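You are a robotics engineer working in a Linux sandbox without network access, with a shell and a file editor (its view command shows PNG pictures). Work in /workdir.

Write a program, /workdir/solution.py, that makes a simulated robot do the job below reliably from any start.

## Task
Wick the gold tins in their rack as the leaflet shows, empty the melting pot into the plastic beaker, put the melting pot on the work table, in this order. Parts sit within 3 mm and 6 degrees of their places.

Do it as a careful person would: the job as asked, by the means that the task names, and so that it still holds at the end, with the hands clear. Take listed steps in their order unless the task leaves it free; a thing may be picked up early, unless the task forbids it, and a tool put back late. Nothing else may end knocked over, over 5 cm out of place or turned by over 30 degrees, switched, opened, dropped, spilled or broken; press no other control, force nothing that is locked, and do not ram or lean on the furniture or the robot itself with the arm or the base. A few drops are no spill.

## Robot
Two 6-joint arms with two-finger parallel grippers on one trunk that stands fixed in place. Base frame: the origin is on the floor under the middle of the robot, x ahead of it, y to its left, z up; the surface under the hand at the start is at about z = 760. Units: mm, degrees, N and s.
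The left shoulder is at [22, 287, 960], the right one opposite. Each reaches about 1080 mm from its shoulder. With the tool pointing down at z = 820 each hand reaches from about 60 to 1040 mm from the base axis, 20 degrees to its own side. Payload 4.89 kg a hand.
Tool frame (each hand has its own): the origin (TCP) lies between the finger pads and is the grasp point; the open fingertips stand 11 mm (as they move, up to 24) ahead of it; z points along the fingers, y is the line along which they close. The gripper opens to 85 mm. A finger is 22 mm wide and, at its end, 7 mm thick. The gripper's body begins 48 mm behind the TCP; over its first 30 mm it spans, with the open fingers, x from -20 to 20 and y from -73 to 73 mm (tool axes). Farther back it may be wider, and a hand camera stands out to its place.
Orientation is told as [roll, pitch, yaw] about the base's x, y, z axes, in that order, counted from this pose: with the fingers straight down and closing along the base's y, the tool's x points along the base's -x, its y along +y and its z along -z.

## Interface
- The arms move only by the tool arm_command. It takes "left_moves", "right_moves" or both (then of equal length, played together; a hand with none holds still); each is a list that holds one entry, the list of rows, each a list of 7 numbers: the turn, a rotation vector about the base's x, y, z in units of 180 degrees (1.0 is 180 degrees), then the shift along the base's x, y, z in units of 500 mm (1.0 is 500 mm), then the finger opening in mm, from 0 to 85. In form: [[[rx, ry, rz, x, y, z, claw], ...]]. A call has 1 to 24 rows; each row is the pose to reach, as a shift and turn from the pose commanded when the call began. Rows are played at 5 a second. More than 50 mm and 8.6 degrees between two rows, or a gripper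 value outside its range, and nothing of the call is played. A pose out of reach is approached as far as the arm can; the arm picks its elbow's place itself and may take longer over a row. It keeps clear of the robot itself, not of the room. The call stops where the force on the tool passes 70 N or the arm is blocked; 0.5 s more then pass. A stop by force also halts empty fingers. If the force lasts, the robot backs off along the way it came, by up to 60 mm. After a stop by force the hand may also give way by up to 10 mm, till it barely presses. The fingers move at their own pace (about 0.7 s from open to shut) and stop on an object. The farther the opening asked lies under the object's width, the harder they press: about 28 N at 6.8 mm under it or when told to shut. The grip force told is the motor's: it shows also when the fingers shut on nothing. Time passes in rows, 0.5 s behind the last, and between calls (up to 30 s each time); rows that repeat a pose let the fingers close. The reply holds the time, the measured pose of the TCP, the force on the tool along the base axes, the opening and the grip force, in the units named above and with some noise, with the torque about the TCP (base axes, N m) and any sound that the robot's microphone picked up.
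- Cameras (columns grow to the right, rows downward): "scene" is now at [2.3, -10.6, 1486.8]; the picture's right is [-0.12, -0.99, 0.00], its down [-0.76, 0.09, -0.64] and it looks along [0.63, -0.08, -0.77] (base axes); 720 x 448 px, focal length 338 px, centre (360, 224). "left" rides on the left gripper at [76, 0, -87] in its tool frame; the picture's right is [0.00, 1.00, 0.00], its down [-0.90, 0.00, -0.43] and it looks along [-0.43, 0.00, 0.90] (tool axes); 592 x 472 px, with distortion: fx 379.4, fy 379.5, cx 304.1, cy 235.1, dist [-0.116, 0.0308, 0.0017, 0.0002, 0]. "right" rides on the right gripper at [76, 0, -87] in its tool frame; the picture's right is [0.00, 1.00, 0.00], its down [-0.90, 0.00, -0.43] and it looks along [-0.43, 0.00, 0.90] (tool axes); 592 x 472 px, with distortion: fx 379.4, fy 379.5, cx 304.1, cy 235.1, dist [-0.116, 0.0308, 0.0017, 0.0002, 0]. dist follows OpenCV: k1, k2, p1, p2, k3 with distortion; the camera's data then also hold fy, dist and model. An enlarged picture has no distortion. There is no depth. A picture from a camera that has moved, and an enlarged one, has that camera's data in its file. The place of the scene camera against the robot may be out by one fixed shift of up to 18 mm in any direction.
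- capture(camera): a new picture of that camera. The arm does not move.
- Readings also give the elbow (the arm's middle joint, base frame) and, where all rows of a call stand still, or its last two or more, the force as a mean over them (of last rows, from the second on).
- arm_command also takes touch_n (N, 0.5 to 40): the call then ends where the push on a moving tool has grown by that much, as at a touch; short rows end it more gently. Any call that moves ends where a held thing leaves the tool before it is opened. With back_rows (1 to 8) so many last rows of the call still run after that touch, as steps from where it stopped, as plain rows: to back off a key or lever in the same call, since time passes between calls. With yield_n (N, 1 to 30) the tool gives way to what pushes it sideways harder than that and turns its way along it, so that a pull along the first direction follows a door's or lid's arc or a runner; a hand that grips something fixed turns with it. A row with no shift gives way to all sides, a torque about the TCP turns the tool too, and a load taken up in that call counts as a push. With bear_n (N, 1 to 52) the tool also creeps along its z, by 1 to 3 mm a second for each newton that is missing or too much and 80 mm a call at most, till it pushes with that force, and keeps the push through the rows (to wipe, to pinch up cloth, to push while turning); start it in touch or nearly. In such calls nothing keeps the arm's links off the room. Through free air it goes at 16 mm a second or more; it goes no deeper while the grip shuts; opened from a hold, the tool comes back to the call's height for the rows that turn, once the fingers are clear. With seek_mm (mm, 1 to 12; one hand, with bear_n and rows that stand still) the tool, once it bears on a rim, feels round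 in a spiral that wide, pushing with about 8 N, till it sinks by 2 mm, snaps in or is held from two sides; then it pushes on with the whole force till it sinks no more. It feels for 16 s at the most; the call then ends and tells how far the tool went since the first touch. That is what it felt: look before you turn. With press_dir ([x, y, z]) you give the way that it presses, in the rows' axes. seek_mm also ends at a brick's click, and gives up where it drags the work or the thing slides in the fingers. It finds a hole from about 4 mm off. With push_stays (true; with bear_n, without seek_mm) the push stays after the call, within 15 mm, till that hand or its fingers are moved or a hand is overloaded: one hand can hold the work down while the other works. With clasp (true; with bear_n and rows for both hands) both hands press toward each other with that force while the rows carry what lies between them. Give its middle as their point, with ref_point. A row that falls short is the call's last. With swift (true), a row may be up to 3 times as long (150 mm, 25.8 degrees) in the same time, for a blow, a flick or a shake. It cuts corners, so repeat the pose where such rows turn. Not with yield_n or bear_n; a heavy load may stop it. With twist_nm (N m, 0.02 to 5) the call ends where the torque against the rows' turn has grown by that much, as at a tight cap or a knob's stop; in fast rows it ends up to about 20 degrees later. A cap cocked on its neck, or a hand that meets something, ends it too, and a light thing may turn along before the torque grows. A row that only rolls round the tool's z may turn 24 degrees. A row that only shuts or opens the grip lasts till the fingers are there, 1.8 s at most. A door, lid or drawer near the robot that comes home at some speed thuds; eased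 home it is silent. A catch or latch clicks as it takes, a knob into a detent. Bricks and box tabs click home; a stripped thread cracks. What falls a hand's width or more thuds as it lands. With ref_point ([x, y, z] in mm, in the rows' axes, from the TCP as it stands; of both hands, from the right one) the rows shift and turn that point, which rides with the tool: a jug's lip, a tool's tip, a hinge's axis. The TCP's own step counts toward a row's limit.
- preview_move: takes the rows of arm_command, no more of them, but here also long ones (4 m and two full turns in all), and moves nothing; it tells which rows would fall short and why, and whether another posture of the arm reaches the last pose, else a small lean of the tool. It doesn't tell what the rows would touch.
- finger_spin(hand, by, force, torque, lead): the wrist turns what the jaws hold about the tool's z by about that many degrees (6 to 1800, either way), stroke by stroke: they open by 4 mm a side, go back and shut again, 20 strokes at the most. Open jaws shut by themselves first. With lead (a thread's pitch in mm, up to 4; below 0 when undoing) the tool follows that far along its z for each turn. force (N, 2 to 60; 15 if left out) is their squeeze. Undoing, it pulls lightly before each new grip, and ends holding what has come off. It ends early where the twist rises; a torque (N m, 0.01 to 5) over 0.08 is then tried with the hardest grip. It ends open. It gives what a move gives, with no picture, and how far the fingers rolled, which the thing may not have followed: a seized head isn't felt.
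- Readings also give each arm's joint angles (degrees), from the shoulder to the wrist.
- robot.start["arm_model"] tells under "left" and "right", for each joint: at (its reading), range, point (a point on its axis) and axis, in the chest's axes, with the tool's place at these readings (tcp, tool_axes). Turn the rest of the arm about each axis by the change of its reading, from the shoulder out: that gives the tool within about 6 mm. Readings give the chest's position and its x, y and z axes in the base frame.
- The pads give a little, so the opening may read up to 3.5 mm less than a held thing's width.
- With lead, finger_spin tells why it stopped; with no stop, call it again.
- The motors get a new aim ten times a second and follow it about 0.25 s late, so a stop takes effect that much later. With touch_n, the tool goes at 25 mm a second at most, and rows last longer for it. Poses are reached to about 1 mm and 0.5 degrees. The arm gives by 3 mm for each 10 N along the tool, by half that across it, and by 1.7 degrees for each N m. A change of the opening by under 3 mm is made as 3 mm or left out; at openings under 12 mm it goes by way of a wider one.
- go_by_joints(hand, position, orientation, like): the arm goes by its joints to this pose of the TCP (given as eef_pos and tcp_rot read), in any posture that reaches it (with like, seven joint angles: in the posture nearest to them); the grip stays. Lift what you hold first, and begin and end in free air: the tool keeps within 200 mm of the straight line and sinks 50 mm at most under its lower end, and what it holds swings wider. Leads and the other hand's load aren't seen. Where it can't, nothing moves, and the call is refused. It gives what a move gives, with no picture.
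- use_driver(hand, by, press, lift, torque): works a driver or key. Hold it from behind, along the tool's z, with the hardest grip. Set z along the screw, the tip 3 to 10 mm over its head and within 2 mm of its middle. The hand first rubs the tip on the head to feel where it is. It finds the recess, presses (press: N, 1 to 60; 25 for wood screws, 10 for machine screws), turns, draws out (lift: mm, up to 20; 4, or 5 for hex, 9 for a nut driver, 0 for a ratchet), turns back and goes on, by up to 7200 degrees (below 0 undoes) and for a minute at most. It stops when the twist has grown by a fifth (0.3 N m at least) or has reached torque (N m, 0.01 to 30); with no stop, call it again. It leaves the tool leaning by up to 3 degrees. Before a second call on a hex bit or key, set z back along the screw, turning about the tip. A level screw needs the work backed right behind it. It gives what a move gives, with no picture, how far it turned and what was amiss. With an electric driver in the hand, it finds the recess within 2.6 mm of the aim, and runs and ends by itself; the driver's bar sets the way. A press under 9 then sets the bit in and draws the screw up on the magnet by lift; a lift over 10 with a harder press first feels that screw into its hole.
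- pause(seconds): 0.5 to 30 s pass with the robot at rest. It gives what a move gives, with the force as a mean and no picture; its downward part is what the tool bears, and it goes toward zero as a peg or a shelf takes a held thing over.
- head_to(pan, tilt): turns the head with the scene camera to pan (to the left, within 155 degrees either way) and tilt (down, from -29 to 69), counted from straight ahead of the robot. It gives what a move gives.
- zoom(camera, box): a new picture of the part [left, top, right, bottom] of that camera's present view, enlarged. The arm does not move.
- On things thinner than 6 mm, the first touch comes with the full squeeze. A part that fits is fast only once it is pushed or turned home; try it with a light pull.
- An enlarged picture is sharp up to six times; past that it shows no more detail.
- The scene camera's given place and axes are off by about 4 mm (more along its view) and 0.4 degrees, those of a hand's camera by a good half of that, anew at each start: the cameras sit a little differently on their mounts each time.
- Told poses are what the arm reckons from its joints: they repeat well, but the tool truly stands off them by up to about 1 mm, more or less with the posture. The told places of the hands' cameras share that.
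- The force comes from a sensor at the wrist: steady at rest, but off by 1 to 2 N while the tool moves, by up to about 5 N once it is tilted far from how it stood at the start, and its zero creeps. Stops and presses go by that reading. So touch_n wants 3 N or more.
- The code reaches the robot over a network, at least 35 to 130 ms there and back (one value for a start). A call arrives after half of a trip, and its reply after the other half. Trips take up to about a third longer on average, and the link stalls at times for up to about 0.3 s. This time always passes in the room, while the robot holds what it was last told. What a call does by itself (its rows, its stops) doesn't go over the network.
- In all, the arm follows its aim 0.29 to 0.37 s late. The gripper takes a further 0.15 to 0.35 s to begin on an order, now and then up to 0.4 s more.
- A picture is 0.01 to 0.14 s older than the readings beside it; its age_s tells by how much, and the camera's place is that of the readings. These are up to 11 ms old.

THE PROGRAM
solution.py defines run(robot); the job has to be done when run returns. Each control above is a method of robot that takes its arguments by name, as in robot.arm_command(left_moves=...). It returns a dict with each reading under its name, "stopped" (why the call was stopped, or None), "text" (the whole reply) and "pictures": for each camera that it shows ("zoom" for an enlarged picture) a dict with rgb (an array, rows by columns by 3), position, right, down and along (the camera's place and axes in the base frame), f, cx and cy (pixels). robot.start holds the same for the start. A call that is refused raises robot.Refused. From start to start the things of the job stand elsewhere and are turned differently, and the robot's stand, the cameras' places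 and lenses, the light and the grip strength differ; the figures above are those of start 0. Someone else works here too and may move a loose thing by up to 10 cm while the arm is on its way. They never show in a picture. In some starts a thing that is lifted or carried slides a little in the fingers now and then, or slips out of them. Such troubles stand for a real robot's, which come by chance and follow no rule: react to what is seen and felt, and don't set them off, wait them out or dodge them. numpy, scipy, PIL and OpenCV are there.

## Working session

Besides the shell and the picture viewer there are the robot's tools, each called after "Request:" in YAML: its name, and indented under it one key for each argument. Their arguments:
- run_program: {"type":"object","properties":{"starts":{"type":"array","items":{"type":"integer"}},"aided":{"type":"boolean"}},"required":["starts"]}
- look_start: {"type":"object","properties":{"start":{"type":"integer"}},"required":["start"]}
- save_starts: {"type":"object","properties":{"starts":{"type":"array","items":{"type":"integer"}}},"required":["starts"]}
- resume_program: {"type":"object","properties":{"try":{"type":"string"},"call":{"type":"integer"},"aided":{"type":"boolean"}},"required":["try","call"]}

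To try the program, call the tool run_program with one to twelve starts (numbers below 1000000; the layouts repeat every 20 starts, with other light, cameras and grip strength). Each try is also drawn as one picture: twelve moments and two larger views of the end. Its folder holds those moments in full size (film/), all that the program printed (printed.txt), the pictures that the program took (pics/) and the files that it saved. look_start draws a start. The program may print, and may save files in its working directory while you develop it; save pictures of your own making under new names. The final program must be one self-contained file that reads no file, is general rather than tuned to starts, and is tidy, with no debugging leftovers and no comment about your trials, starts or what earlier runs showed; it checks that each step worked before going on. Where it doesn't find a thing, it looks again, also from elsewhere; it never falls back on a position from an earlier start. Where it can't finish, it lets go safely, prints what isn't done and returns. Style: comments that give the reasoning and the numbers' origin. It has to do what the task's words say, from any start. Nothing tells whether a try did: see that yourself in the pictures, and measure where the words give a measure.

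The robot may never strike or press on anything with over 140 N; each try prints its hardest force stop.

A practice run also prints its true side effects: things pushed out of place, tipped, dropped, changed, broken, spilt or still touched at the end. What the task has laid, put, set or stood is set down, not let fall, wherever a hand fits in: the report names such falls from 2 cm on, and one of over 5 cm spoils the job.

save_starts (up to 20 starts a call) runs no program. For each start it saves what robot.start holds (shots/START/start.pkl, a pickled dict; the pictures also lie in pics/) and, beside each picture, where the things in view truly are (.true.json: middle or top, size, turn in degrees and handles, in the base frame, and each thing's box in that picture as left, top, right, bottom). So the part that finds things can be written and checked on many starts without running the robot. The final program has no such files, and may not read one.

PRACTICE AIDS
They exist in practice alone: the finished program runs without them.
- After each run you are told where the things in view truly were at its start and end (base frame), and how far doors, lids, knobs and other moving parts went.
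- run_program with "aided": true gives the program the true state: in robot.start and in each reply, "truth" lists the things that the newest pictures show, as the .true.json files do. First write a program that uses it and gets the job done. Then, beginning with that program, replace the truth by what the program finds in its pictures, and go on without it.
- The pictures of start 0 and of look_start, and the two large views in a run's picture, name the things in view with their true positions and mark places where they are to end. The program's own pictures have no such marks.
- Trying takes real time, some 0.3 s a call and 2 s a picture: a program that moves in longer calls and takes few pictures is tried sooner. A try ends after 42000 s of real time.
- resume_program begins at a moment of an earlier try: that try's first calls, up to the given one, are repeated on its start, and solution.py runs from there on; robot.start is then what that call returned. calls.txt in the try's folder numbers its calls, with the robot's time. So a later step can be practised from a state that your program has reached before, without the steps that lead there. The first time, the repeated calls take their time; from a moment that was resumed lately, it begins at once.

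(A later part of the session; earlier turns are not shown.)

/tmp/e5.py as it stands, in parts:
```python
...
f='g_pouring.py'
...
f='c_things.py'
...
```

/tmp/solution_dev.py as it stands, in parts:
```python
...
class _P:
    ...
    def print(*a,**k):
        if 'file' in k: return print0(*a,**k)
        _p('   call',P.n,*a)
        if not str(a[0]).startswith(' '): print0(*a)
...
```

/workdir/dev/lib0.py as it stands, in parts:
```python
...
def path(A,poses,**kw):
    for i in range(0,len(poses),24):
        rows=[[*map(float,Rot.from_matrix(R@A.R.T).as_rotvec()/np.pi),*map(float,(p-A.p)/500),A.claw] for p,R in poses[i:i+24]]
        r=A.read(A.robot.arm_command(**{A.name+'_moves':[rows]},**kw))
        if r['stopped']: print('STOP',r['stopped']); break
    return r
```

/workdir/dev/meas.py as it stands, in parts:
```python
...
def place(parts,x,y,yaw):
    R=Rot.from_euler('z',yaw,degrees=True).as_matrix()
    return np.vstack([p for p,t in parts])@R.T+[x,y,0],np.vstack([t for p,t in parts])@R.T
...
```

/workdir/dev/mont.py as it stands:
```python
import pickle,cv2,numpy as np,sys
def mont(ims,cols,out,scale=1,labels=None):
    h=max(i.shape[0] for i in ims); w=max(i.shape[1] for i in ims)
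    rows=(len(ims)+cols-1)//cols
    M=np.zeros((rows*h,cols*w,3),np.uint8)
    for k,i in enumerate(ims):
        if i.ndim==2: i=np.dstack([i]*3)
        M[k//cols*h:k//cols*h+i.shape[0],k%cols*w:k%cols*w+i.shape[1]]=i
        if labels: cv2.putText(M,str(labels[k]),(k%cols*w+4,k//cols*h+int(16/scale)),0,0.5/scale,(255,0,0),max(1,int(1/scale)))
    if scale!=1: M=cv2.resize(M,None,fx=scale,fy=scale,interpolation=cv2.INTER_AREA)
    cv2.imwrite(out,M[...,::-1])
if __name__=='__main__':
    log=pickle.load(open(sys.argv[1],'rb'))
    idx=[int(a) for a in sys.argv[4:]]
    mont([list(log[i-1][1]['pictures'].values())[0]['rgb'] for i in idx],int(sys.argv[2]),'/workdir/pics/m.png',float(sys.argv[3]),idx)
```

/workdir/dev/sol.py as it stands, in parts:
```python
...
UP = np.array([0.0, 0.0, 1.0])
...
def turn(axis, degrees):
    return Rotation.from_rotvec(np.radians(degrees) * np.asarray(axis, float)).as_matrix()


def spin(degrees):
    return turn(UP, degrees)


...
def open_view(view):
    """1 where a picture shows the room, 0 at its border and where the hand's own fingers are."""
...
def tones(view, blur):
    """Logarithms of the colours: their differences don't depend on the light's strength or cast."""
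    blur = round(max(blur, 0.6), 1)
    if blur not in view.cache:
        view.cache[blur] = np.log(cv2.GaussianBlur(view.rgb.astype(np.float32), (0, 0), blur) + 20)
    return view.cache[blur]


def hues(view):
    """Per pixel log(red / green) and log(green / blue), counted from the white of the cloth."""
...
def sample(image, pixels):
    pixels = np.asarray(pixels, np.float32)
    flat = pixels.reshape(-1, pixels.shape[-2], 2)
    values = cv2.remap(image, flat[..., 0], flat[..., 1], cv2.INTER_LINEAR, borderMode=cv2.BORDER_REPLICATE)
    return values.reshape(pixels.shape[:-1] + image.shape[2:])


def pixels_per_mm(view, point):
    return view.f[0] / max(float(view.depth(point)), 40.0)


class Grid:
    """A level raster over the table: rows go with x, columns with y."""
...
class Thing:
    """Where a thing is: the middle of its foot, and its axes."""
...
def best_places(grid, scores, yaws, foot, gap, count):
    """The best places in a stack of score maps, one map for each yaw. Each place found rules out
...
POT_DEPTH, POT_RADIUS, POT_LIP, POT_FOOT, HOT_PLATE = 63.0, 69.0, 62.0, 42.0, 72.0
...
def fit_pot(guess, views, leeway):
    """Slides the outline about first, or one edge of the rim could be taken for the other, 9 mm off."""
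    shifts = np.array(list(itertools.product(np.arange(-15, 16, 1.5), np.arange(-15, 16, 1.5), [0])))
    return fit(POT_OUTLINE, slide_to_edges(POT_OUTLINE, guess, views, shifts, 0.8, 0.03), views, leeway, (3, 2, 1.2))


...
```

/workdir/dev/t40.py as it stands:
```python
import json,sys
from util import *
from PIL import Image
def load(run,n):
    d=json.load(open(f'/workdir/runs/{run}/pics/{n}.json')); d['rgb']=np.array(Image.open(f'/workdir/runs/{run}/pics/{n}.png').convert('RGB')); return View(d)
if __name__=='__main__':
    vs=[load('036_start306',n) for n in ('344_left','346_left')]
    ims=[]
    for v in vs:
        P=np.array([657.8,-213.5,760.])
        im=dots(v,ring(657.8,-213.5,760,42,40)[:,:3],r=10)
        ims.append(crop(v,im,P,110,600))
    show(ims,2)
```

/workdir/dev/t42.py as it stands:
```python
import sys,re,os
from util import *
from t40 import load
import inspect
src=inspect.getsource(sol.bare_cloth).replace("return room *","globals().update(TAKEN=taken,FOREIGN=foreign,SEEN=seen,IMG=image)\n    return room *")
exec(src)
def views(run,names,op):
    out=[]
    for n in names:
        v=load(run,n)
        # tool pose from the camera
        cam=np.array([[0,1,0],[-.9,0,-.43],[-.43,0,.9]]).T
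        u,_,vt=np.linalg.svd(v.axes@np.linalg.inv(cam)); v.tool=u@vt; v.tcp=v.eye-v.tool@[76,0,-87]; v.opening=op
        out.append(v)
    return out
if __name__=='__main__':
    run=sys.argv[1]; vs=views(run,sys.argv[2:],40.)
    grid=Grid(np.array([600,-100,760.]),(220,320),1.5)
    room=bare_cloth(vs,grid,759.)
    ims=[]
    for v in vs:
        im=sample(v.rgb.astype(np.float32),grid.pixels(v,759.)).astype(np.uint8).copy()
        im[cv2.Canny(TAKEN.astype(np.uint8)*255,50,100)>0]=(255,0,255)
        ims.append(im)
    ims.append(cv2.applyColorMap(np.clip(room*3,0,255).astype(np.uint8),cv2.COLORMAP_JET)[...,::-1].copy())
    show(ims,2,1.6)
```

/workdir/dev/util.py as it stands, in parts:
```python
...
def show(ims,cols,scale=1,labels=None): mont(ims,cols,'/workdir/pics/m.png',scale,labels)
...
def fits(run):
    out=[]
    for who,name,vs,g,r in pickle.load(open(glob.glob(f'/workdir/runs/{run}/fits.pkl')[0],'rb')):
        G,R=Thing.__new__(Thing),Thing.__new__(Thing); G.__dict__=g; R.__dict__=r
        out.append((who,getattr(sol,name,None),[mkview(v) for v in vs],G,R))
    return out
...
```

View /workdir/pics/m.png

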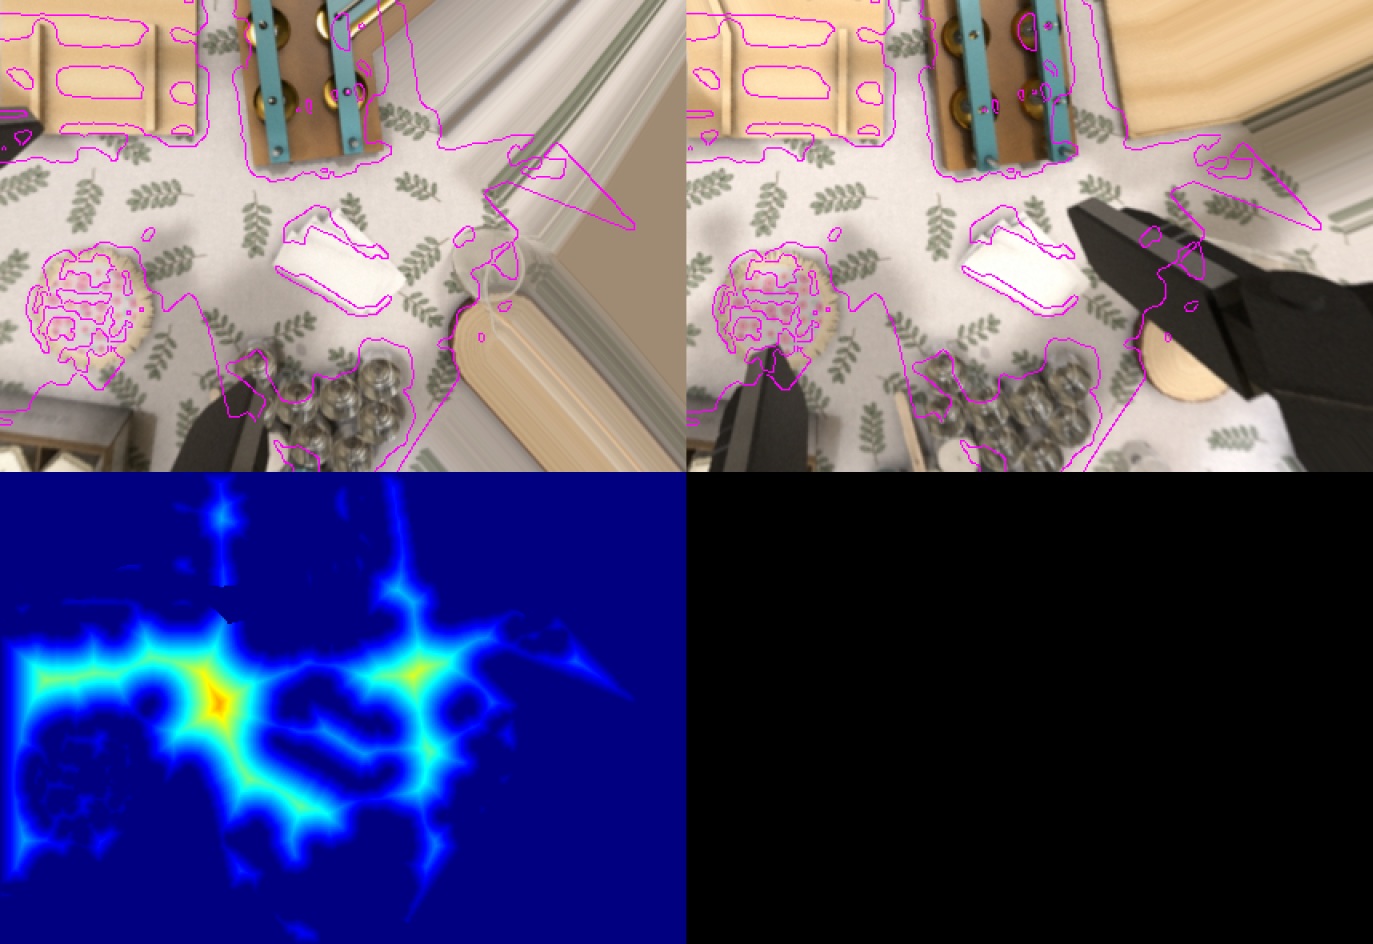

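```bash
cd /workdir; cat dev/log.py; grep -n "def find_pot" -A32 src/e_job.py; grep -n "def park" -A14 src/e_job.py; grep -n "def camera_at" -A14 src/a_base.py;  grep -n "def look" -A22 src/a_base.py; cat dev/exp7.py
```

```text
# ---- dev logging
import pickle as _pk, sys as _sys, traceback as _tb
np.set_printoptions(suppress=True); _LOG=[]; _run=run; _fit=fit; _out=open('dev.txt','w')
def _p(*a): print(*a,file=_out,flush=True)
print0=print
def _vd(v): return {k:x for k,x in v.__dict__.items() if k!='cache'}
_T=[0]
def fit(outline,guess,views,*a,**k):
    r=_fit(outline,guess,views,*a,**k); who=_sys._getframe(1).f_code.co_name
    name=outline.__name__ if callable(outline) else next((n for n,x in globals().items() if x is outline),'?')
    _LOG.append((who,name,[_vd(v) for v in views],guess.__dict__.copy(),r.__dict__.copy()))
    if who not in('<listcomp>','<genexpr>','fit_beaker') and not(who=='measure' and a[0][3]): _p(len(_LOG)-1,'t%.0f'%_T[0],who,name,r.pos.round(2),'d',(r.pos-guess.pos).round(2),'rot',np.degrees(Rotation.from_matrix(r.axes@guess.axes.T).as_rotvec()).round(1),'s%.2f'%r.support)
    return r
_MOVES=[]; _follow=Arm.follow
def _f(s,poses,**k):
    try: return _follow(s,poses,**k)
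    finally: _MOVES.append((_sys._getframe(2).f_code.co_name,s.name,_T[0],np.array(poses[-1][0]),np.array(poses[-1][1]),s.pos,s.axes,s.joints,s.force,s.opening,s.squeeze,k))
Arm.follow=_f
class _P:
    def __init__(s,r): s.r=r; s.n=0
    def __getattr__(s,n):
        f=getattr(s.r,n)
        if n in('start','Refused'): return f
        def g(**k):
            r=f(**k); s.n+=1; _T[0]=r.get('time',_T[0])
            if r.get('stopped') and 'as much as was asked' not in r['stopped']: _p('   call',s.n,'t%.0f'%_T[0],'STOP',r['stopped'][:200])
            snd=[l for l in r.get('text','').split('\n') if 'sound' in l.lower() or 'hear' in l.lower()]
            if snd: _p('   call',s.n,snd)
            return r
        return g
def run(robot):
    global print
    P=_P(robot)
    def print(*a,**k):
        if 'file' in k: return print0(*a,**k)
        _p('   call',P.n,*a)
        if not str(a[0]).startswith(' '): print0(*a)
    try: _run(P)
    except Exception: _p(_tb.format_exc()); print0(_tb.format_exc()[-100:])
    _pk.dump(_LOG,open('fits.pkl','wb')); _pk.dump(_MOVES,open('moves.pkl','wb'))
197:    def find_pot(self, views, middle):
198-        """It stands on the hot plate, unless it has slipped from the hand."""
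199-        arm = self.left
200-        rims = self.table[arm] + POT_DEPTH + np.array([HOT_PLATE, 0])
201-        for shift in ((0, 0, 0), (100, 150, 0), (100, -100, 0), None):
202-            for rim in rims if views else []:
203-                for guess in spot_pot(views, middle, 300, rim)[:2]:
204-                    pot = fit(POT_OUTLINE, guess, views, (4, 4, 0, 0, 0, 3))
205-                    if guess.support > 0.55 and pot.support > 0.4:
206-                        self.pot = pot
207-                        return
208-            if shift is not None:
209-                views = self.views_of(arm, np.r_[middle[:2], rims[0]] + shift, [(330, 25, 25), (330, -25, 25)])
210-        raise Trouble("the melting pot isn't in sight")
211-
212-    def measure_beaker(self, arm, guess):
213-        """Books the beaker if it shows at about this place from two sides, as one picture can deceive.
214-        The hand stays at the second stand."""
215-        yaw, views = heading(guess.pos - arm.shoulder), []
216-        for distance, side, slant in ((300, -35, 30), (330, 35, 40), (400, 0, 45), (470, -22, 52), (470, 22, 52),
217-                                      (560, -12, 56), (560, 12, 58)):
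218-            if len(views) < 2:
219-                views += self.views_of(arm, guess.pos - 30 * UP, [(distance, yaw + side, slant)], 75)
220-        beaker = fit_beaker(guess, views) if len(views) == 2 else Thing(guess.pos)
221-        print("  beaker", arm.name, guess.pos.round(), beaker.pos.round(1), round(beaker.tilt), round(beaker.support, 2))
222-        if beaker.support > BEAKER_SHOWS:
223-            self.beaker = beaker
224-        return beaker.support > BEAKER_SHOWS
225-
226-    def find_beaker(self, arm, views, middle, half):
227-        """The clear beaker is faint from afar, so the likeliest places are looked at closely."""
228-        table = self.table[arm]
229-        for shift in ((0, 0, 0), (0, 120, 0), (0, -120, 0), None):
113:    def park(self, arm):
114-        """High up at its own side, out of the scene camera's view of the table and of the other arm's way."""
115-        arm.claw = 85.0
116-        side = 1 if arm is self.left else -1
117-        self.travel(arm, (480, 440 * side, TABLE + 420), (180, 50, 0) if arm.flipped else (0, 0, 0))
118-
119-    def views_of(self, arm, target, stands, margin=None):
120-        """Pictures of a place from stands (distance, yaw, slant); those that the arm can't take are left out."""
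121-        views = []
122-        for stand in stands:
123-            pos, angles = arm.camera_at(target, *stand)
124-            if clearance(arm, pos, angles, arm.claw, self.obstacles()) > 8:
125-                with contextlib.suppress(NoWay):
126-                    self.travel(arm, pos, angles)
127-                    views.append(arm.look() if margin is None else arm.look(target, margin))
233:    def camera_at(self, target, distance, yaw, slant):
234-        """The pose that points the camera at a target, slant degrees off straight down towards the yaw."""
235-        own_slant = np.degrees(np.arccos(self.mount_axes[2, 2]))
236-        angles = (yaw + 180, own_slant + slant, 0.0) if self.flipped else (yaw, own_slant - slant, 0.0)
237-        axes = tool_axes(*angles)
238-        return np.asarray(target) - distance * axes @ self.mount_axes[:, 2] - axes @ MOUNT, angles
239-
240-    def look(self, around=None, margin=0.0):
241-        """A picture: all of the view, or enlarged to the given points with a margin (mm)."""
242-        if around is None:
243-            view = View(self.robot.capture(camera=self.name)["pictures"][self.name])
244-        else:
245-            lens = copy.copy(self.lens)
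246-            lens.eye, lens.axes = self.pos + self.axes @ MOUNT, self.axes @ self.mount_axes
247-            around = np.reshape(around, (-1, 3))
240:    def look(self, around=None, margin=0.0):
241-        """A picture: all of the view, or enlarged to the given points with a margin (mm)."""
242-        if around is None:
243-            view = View(self.robot.capture(camera=self.name)["pictures"][self.name])
244-        else:
245-            lens = copy.copy(self.lens)
246-            lens.eye, lens.axes = self.pos + self.axes @ MOUNT, self.axes @ self.mount_axes
247-            around = np.reshape(around, (-1, 3))
248-            pixels = lens.project(around)
249-            pad = margin * lens.f[0] / max(lens.depth(around).min(), 50)
250-            low, high = np.maximum(pixels.min(0) - pad, 0), np.minimum(pixels.max(0) + pad, lens.size)
251-            half = lens.size * np.clip(((high - low) / lens.size).max(), 1 / 6, 0.95) / 2  # sharp up to six times
252-            middle = np.clip((low + high) / 2, half, lens.size - half)
253-            box = np.r_[middle - half, middle + half].round().tolist()
254-            view = View(self.robot.zoom(camera=self.name, box=box)["pictures"]["zoom"])
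255-        view.eye -= self.told_shift
256-        view.tool = view.axes @ self.mount_axes.T
257-        view.tcp = view.eye - view.tool @ MOUNT
258-        view.opening = self.opening
259-        return view.corrected(self.camera_error)
260-
261-    def links(self, joints):
262-        """TCP, tool axes and each joint's axis and point at these joint angles."""


def run(robot):
    bench = Bench(robot); mode=int(abs(robot.start['left_eef_pos'][0]*10))%2
    bench.survey_left(); bench.park(bench.left); bench.survey_right(); bench.park(bench.right)
    p=Pourer(bench); p.pour()
    if mode: 
        print("  giving up"); p.give_up(); print("  gave up")
    L=p.landings
    p.landings=lambda: [(pl,DIP) for pl,d in L()]
    p.put_away(); bench.park(bench.left); print("done",mode)
```

```bash
cd /workdir/dev; cat > t43.py <<'E'
import sys,re,os,json,glob
from util import *
from t40 import load
from t42 import views
import inspect
def look_views(run):
    names=sorted(os.path.basename(f)[:-5] for f in glob.glob(f'../runs/{run}/pics/*_left.json'))
    out=[]
    for n in names:
        d=json.load(open(f'../runs/{run}/pics/{n}.json')); a=np.array(d['along']); p=np.array(d['position'])
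        sl=np.degrees(np.arccos(-a[2])); yaw=np.degrees(np.arctan2(a[1],a[0])); dist=(p[2]-759)/-a[2]
        if any(abs(sl-s)<1.5 and abs(yaw-y)<4 and abs(dist-D)<6 for D,y,s in [(380, -50, 22), (400, -10, 12), (380, 25, 22)]): out.append(n)
    return out
if __name__=='__main__':
    D={}
    for d in sorted(glob.glob('../runs/0[23]*_start*')):
        run=os.path.basename(d); n=look_views(run)
        if n and int(run[:3])>=26: print(run,n); D[run]=n
    pickle.dump(D,open('looks.pkl','wb'))
E
python3 t43.py
```

```text
026_start0 ['315_left', '317_left']
026_start13 ['327_left', '329_left']
026_start15 ['345_left', '347_left', '350_left']
026_start16 ['337_left', '340_left', '342_left']
026_start19 ['352_left', '354_left', '357_left']
026_start4 ['317_left', '319_left']
026_start7 ['335_left', '337_left', '339_left']
026_start9 ['318_left']
027_start101 ['316_left', '318_left']
027_start102 ['317_left', '319_left']
027_start103 ['327_left', '329_left', '331_left']
027_start105 ['318_left', '321_left', '323_left']
027_start106 ['326_left', '328_left']
027_start108 ['336_left', '338_left', '340_left']
027_start110 ['344_left', '346_left', '348_left']
027_start111 ['333_left', '335_left']
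027_start112 ['350_left', '352_left', '354_left']
027_start114 ['316_left', '319_left', '321_left']
027_start115 ['346_left', '348_left', '351_left']
027_start117 ['318_left', '320_left', '322_left']
030_start101 ['316_left', '318_left']
030_start103 ['315_left', '317_left', '319_left']
030_start105 ['318_left', '321_left', '323_left']
030_start106 ['348_left', '350_left']
030_start108 ['353_left', '355_left', '357_left']
030_start112 ['316_left', '318_left', '320_left']
030_start114 ['327_left', '329_left', '331_left']
030_start117 ['330_left', '332_left', '334_left']
031_start106 ['053_left', '056_left']
031_start12 ['053_left', '056_left', '058_left']
031_start14 ['053_left', '056_left', '058_left']
031_start3 ['053_left', '056_left', '058_left']
031_start9 ['053_left', '056_left']
032_start204 ['437_left']
032_start207 ['379_left', '381_left', '383_left']
032_start210 ['404_left', '406_left', '408_left']
032_start213 ['397_left']
032_start218 ['396_left', '398_left', '400_left']
036_start300 ['404_left', '406_left']
036_start301 ['377_left', '379_left']
036_start302 ['338_left', '340_left']
036_start303 ['336_left', '338_left', '341_left']
036_start304 ['342_left']
036_start305 ['339_left', '341_left', '344_left']
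036_start306 ['344_left', '346_left']
036_start307 ['343_left', '346_left', '348_left']
036_start308 ['325_left', '327_left', '329_left']
036_start309 ['327_left', '330_left']
```

```bash
cd /workdir/dev; cat > t44.py <<'E'
import sys
from util import *
from t42 import views
D=pickle.load(open('looks.pkl','rb'))
grid=Grid(np.array([660,-120,760.]),(180,260),1.5)
def disc(mm): return cv2.getStructuringElement(cv2.MORPH_ELLIPSE, (int(mm / grid.cell) | 1,) * 2)
ims=[]
for run in sys.argv[1:]:
    v=views(run,D[run][-1:] if len(D[run])<3 else D[run][1:2],85.)[0]
    pixels = grid.pixels(v, 759.)
    image = sample(tones(v, 0.5 * grid.cell * pixels_per_mm(v, np.r_[grid.middle, 759.])), pixels)
    red, green, blue = cv2.split(cv2.morphologyEx(image, cv2.MORPH_CLOSE, disc(24)) - image)
    leaf = ((green > 0.15) & (red > green + 0.015) & (blue > green + 0.04))
    im=sample(v.rgb.astype(np.float32),pixels).astype(np.uint8).copy()
    b=im.copy(); b[leaf]=(0,255,0); b[green>0.7]=(255,160,0); b[green>0.85]=(255,0,0)
    ims+=[im,b]
show(ims,2,1.7)
E
python3 t44.py 036_start306 036_start303 036_start308
```

```text
(no output)
```

View /workdir/pics/m.png

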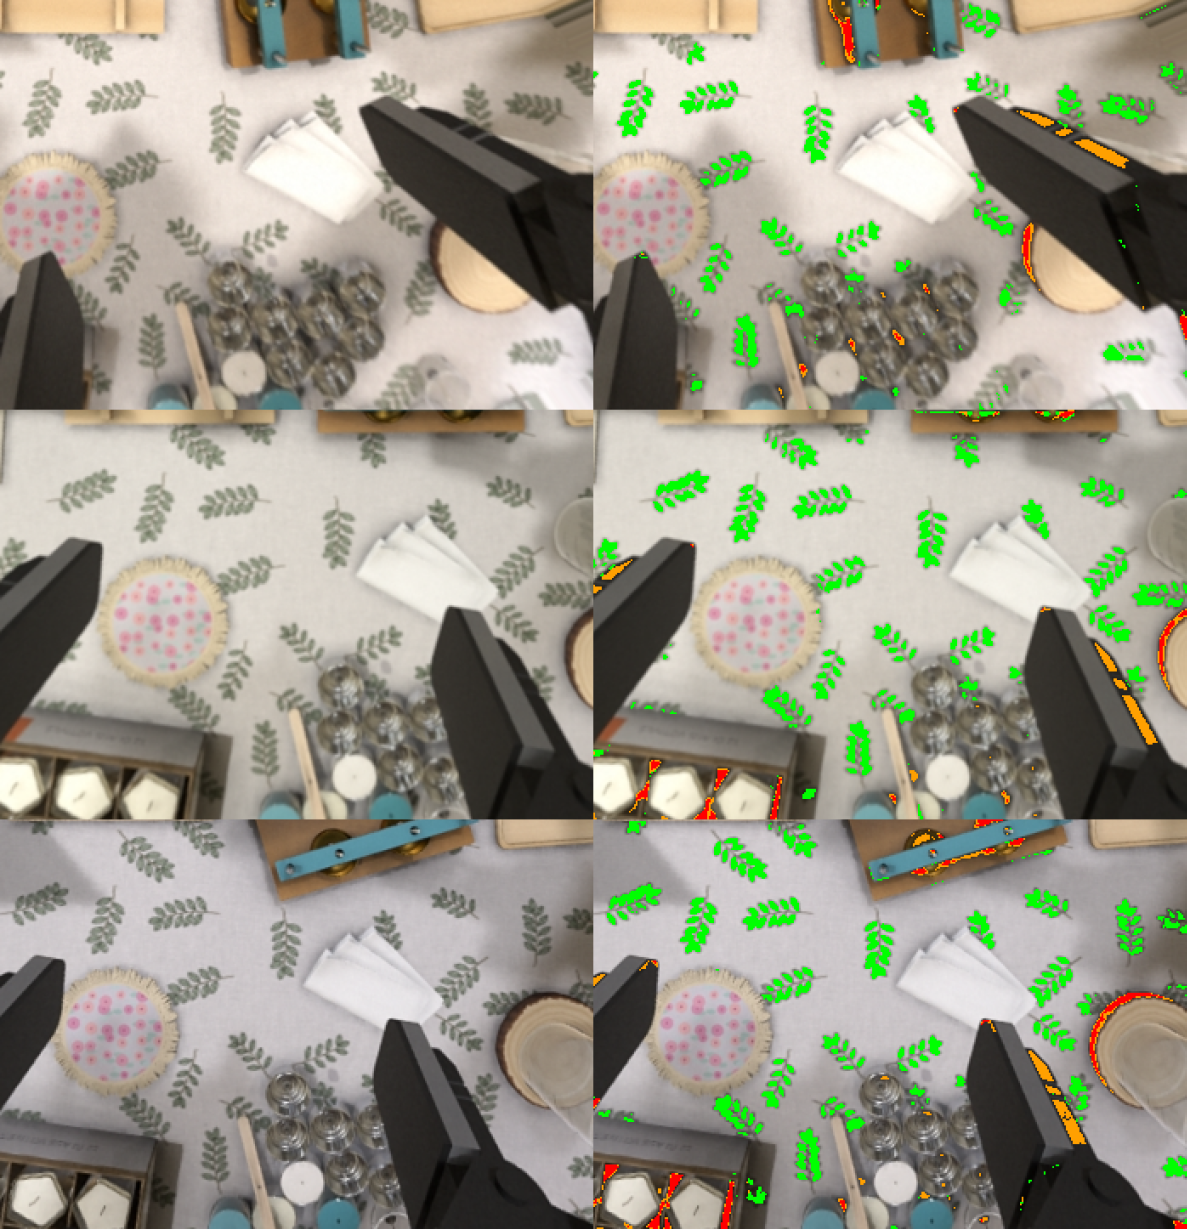

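```bash
cd /workdir/dev; cat > t45.py <<'E'
import sys
from util import *
from t42 import views
D=pickle.load(open('looks.pkl','rb'))
grid=Grid(np.array([640,-100,760.]),(200,300),1.5)
def cloth(views, grid, table, new):
    def disc(mm):
        return cv2.getStructuringElement(cv2.MORPH_ELLIPSE, (int(mm / grid.cell) | 1,) * 2)
    foreign = seen = sprigs = 0
    for view in views:
        pixels = grid.pixels(view, table)
        image = sample(tones(view, 0.5 * grid.cell * pixels_per_mm(view, np.r_[grid.middle, table])), pixels)
        visible = cv2.erode(sample(open_view(view), pixels), disc(16)) > 0.99
        red, green, blue = cv2.split(cv2.morphologyEx(image, cv2.MORPH_CLOSE, disc(24)) - image)  # darker than around
        leaf = ((green > 0.15) & (red > green + 0.015) & (blue > green + 0.04)).astype(np.uint8)
        leaf = cv2.morphologyEx(leaf, cv2.MORPH_OPEN, np.ones((2, 2), np.uint8))
        sharp=np.hypot(*np.gradient(image.mean(-1), grid.cell)) > 0.012
        edge = sharp & (cv2.dilate(leaf, disc(30)) == 0)
        warmth = cv2.blur(sample(hues(view), pixels)[..., 0], (3, 3))
        odd = edge | (warmth > 0.1) & (green < 0.15) | (warmth < -0.3)
        if new:
            dark=(cv2.morphologyEx(image[...,1], cv2.MORPH_CLOSE, disc(48))-image[...,1]>0.3)&(cv2.dilate(leaf, disc(9)) == 0)
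            odd|=cv2.morphologyEx(dark.astype(np.uint8),cv2.MORPH_OPEN,disc(7))>0
        foreign, seen, sprigs = foreign + (odd & visible), seen + visible, sprigs + leaf * visible
    taken = cv2.blur(((foreign > 0.6 * seen) | (seen == 0)).astype(np.float32), (5, 5)) > 0.3
    labels = ndimage.label(taken)[0]
    taken &= np.bincount(labels.ravel())[labels] * grid.cell ** 2 > 80  # smaller specks are the sprigs' stems
    room = cv2.distanceTransform(np.pad(~taken, 1).astype(np.uint8), cv2.DIST_L2, 5)[1:-1, 1:-1] * grid.cell
    return room * cv2.dilate((sprigs > 0).astype(np.uint8), disc(110)),taken
ims=[]
for run in sys.argv[1:] or D:
    vs=views(run,D[run],85.); v=vs[len(vs)//2]
    im=sample(v.rgb.astype(np.float32),grid.pixels(v,759.)).astype(np.uint8).copy(); o=[]
    for new,col in((1,(255,0,0)),(0,(0,0,255))):
        room,taken=cloth(vs,grid,759.,new)
        im[cv2.Canny(taken.astype(np.uint8)*255,50,100)>0]=col
        o.append([(s.pos[:2].round().astype(int).tolist(),round(s.support)) for s in best_places(grid, room[None], [0], 759, 50, 3)])
    print(run,len(vs),'new',o[0],'old',o[1]); ims.append(im)
if len(ims)<=9: show(ims,2,1.7)
E
python3 t45.py | grep -v "^02[67]"; python3 t45.py 036_start306 036_start303 036_start308 036_start305 036_start304 036_start307 >/dev/null
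```

```text
030_start101 2 new [([752, -246], 69), ([768, -24], 63), ([718, -58], 60)] old [([752, -246], 69), ([768, -24], 63), ([718, -58], 60)]
030_start103 3 new [([584, -126], 73), ([570, -312], 63), ([612, -340], 61)] old [([584, -126], 73), ([570, -312], 63), ([612, -340], 61)]
030_start105 3 new [([560, -79], 82), ([529, -38], 67), ([662, -307], 64)] old [([560, -79], 82), ([529, -38], 67), ([612, -73], 65)]
030_start106 2 new [([608, -228], 67), ([658, -216], 56), ([566, -37], 51)] old [([608, -228], 67), ([658, -216], 56), ([566, -37], 51)]
030_start108 3 new [([559, -338], 62), ([571, 32], 61), ([550, -277], 58)] old [([559, -338], 62), ([571, 32], 61), ([550, -277], 58)]
030_start112 3 new [([511, -146], 72), ([502, -276], 64), ([499, -200], 62)] old [([511, -146], 72), ([559, -128], 65), ([502, -276], 64)]
030_start114 3 new [([565, -130], 80), ([546, 44], 61), ([546, -218], 58)] old [([565, -130], 80), ([546, 44], 61), ([616, -126], 60)]
030_start117 3 new [([660, -62], 66), ([714, -26], 64), ([772, -283], 57)] old [([660, -62], 66), ([714, -26], 64), ([772, -283], 57)]
031_start106 2 new [([596, -223], 67), ([652, -216], 56), ([568, -38], 51)] old [([601, -226], 68), ([652, -216], 56), ([568, -38], 51)]
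031_start12 3 new [([516, -142], 73), ([505, -272], 63), ([560, -120], 61)] old [([516, -142], 73), ([564, -126], 65), ([505, -272], 63)]
031_start14 3 new [([562, -128], 82), ([536, 46], 70), ([556, -180], 62)] old [([562, -128], 82), ([536, 46], 70), ([613, -124], 66)]
031_start3 3 new [([584, -127], 74), ([568, -308], 62), ([607, -340], 62)] old [([584, -127], 74), ([568, -308], 62), ([607, -340], 62)]
031_start9 2 new [([727, 136], 66), ([654, -280], 62), ([722, -218], 59)] old [([727, 136], 66), ([654, -280], 62), ([722, -222], 60)]
032_start204 1 new [([706, -169], 66), ([768, -126], 63), ([760, -340], 61)] old [([706, -169], 66), ([768, -126], 63), ([760, -340], 61)]
032_start207 3 new [([760, -320], 73), ([658, -114], 64), ([710, -72], 61)] old [([760, -320], 73), ([712, -76], 65), ([658, -114], 64)]
032_start210 3 new [([758, -319], 71), ([751, -64], 54), ([690, -55], 52)] old [([758, -319], 71), ([751, -64], 54), ([690, -55], 52)]
032_start213 1 new [([636, -307], 60), ([656, -54], 51), ([661, -352], 49)] old [([636, -307], 60), ([656, -54], 51), ([661, -352], 49)]
032_start218 3 new [([661, -80], 81), ([757, -320], 73), ([655, -132], 61)] old [([661, -80], 81), ([757, -320], 73), ([712, -76], 65)]
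036_start300 2 new [([618, -229], 79), ([595, -55], 65), ([644, -4], 64)] old [([618, -229], 79), ([595, -55], 65), ([644, -4], 64)]
036_start301 2 new [([758, -252], 71), ([766, -26], 64), ([718, -61], 59)] old [([758, -252], 71), ([766, -26], 64), ([718, -61], 59)]
036_start302 2 new [([620, -230], 83), ([590, -58], 70), ([670, -223], 65)] old [([620, -230], 83), ([590, -58], 70), ([670, -223], 65)]
036_start303 3 new [([582, -127], 73), ([566, -313], 62), ([608, -342], 60)] old [([582, -127], 73), ([566, -313], 62), ([608, -342], 60)]
036_start304 1 new [([704, -166], 64), ([768, -120], 61), ([764, -342], 59)] old [([704, -166], 64), ([769, -122], 63), ([764, -342], 59)]
036_start305 3 new [([564, -82], 82), ([666, -325], 68), ([532, -42], 68)] old [([564, -82], 82), ([666, -325], 68), ([532, -42], 68)]
036_start306 2 new [([600, -217], 61), ([588, -52], 59), ([658, -214], 57)] old [([600, -217], 61), ([588, -52], 59), ([658, -214], 57)]
036_start307 3 new [([756, -319], 71), ([656, -115], 63), ([708, -72], 60)] old [([756, -319], 71), ([710, -76], 64), ([656, -115], 63)]
036_start308 3 new [([554, -214], 64), ([610, -176], 62), ([571, 41], 61)] old [([554, -214], 64), ([610, -176], 62), ([571, 41], 61)]
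036_start309 2 new [([728, 137], 64), ([655, -283], 62), ([722, -223], 59)] old [([728, 137], 64), ([655, -283], 62), ([724, -224], 61)]
```

View /workdir/pics/m.png

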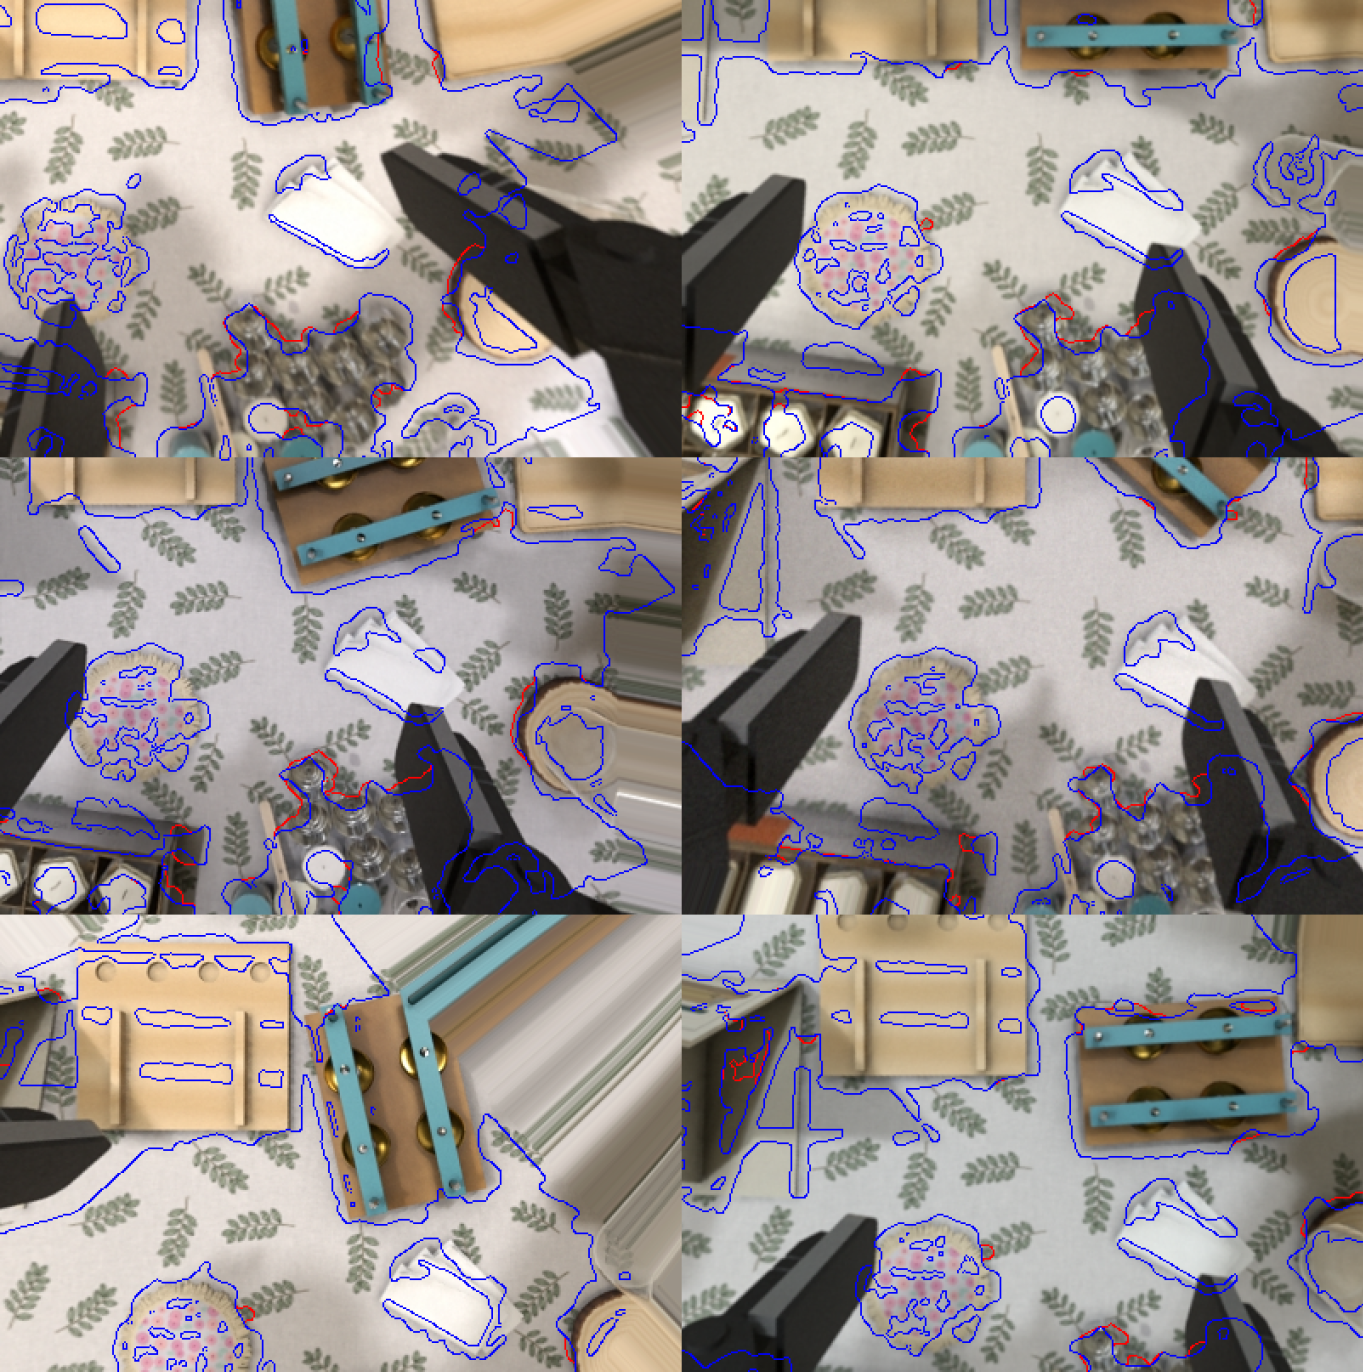

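```bash
cd /workdir/dev; cat > t46.py <<'E'
import sys,time,glob,os
from util import *
def lean_fit(place,views):
    guesses = [Thing(place.pos + np.radians(lean) * POT_FOOT * UP, turn(spin(way)[:, 0], lean) @ place.axes)
               for lean, way in [(0, 0), *itertools.product((5, 10), range(0, 360, 60))]]
    return sorted((fit_pot(guess, views, (3, 3, 2, 3, 3, 3)) for guess in guesses), key=lambda p:-p.support)
for d in sorted(glob.glob('../runs/03[126]_start*')):
    run=os.path.basename(d); F=fits(run)
    L=[f for f in F if f[0] in('fit_pot','set_down') and f[4].pos[2]<840]
    if not L: continue
    who,o,vs,g,t=L[-1]; g=Thing(g.pos,g.axes); o=[]
    t0=time.time()
    for sub in (vs,vs[1:],vs[:1]):
        if not sub: continue
        W=lean_fit(g,sub); o.append('%4.1f z%.1f s%.2f'%(W[0].tilt,W[0].pos[2]-g.pos[2],W[0].support))
    print(run,len(vs),' | '.join(o),round(time.time()-t0,1))
E
python3 t46.py
```

```text
031_start106 1  0.2 z2.7 s0.85 |  0.2 z2.7 s0.85 1.0
031_start12 1  0.1 z1.9 s0.83 |  0.1 z1.9 s0.83 1.0
031_start14 1  0.2 z2.2 s0.82 |  0.2 z2.2 s0.82 1.0
031_start3 1  0.3 z2.8 s0.76 |  0.3 z2.8 s0.76 1.0
031_start9 1  0.2 z2.0 s0.90 |  0.2 z2.0 s0.90 1.0
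032_start204 3  1.5 z1.8 s0.68 |  1.3 z3.2 s0.77 |  0.1 z3.2 s0.81 2.3
032_start207 3  1.8 z1.9 s0.67 |  1.3 z1.7 s0.79 |  0.2 z1.8 s0.80 2.3
032_start210 3  1.7 z1.7 s0.69 |  0.7 z2.8 s0.82 |  0.1 z1.3 s0.84 2.3
032_start213 3  1.5 z2.7 s0.67 |  0.9 z3.0 s0.81 |  0.2 z2.2 s0.86 2.4
032_start218 3  1.5 z0.3 s0.72 |  0.8 z3.1 s0.85 |  0.1 z2.4 s0.83 2.7
036_start300 2  0.2 z1.7 s0.71 |  1.3 z4.7 s0.80 |  1.2 z0.3 s0.73 2.1
036_start301 3  1.3 z-1.5 s0.73 |  0.5 z1.2 s0.83 |  0.6 z1.2 s0.83 2.9
036_start302 2  1.8 z0.3 s0.70 |  0.5 z5.6 s0.83 |  0.1 z1.7 s0.82 2.2
036_start303 3  1.3 z1.0 s0.70 |  0.8 z1.6 s0.81 |  0.2 z1.2 s0.82 2.8
036_start304 3  1.3 z-0.3 s0.66 |  1.4 z1.7 s0.76 |  0.3 z1.4 s0.84 2.9
036_start305 3  2.4 z1.7 s0.63 |  1.1 z3.3 s0.80 |  0.2 z2.1 s0.79 2.9
036_start306 3  8.4 z2.5 s0.68 |  8.2 z6.5 s0.71 |  7.3 z4.6 s0.77 2.9
036_start307 3  1.2 z0.3 s0.71 |  1.2 z1.4 s0.78 |  0.4 z1.8 s0.82 2.9
036_start308 3  1.3 z1.2 s0.70 |  1.2 z2.7 s0.80 |  0.2 z2.0 s0.80 2.9
036_start309 3  1.5 z-0.4 s0.64 |  1.4 z1.1 s0.75 |  0.2 z1.5 s0.85 2.9
```

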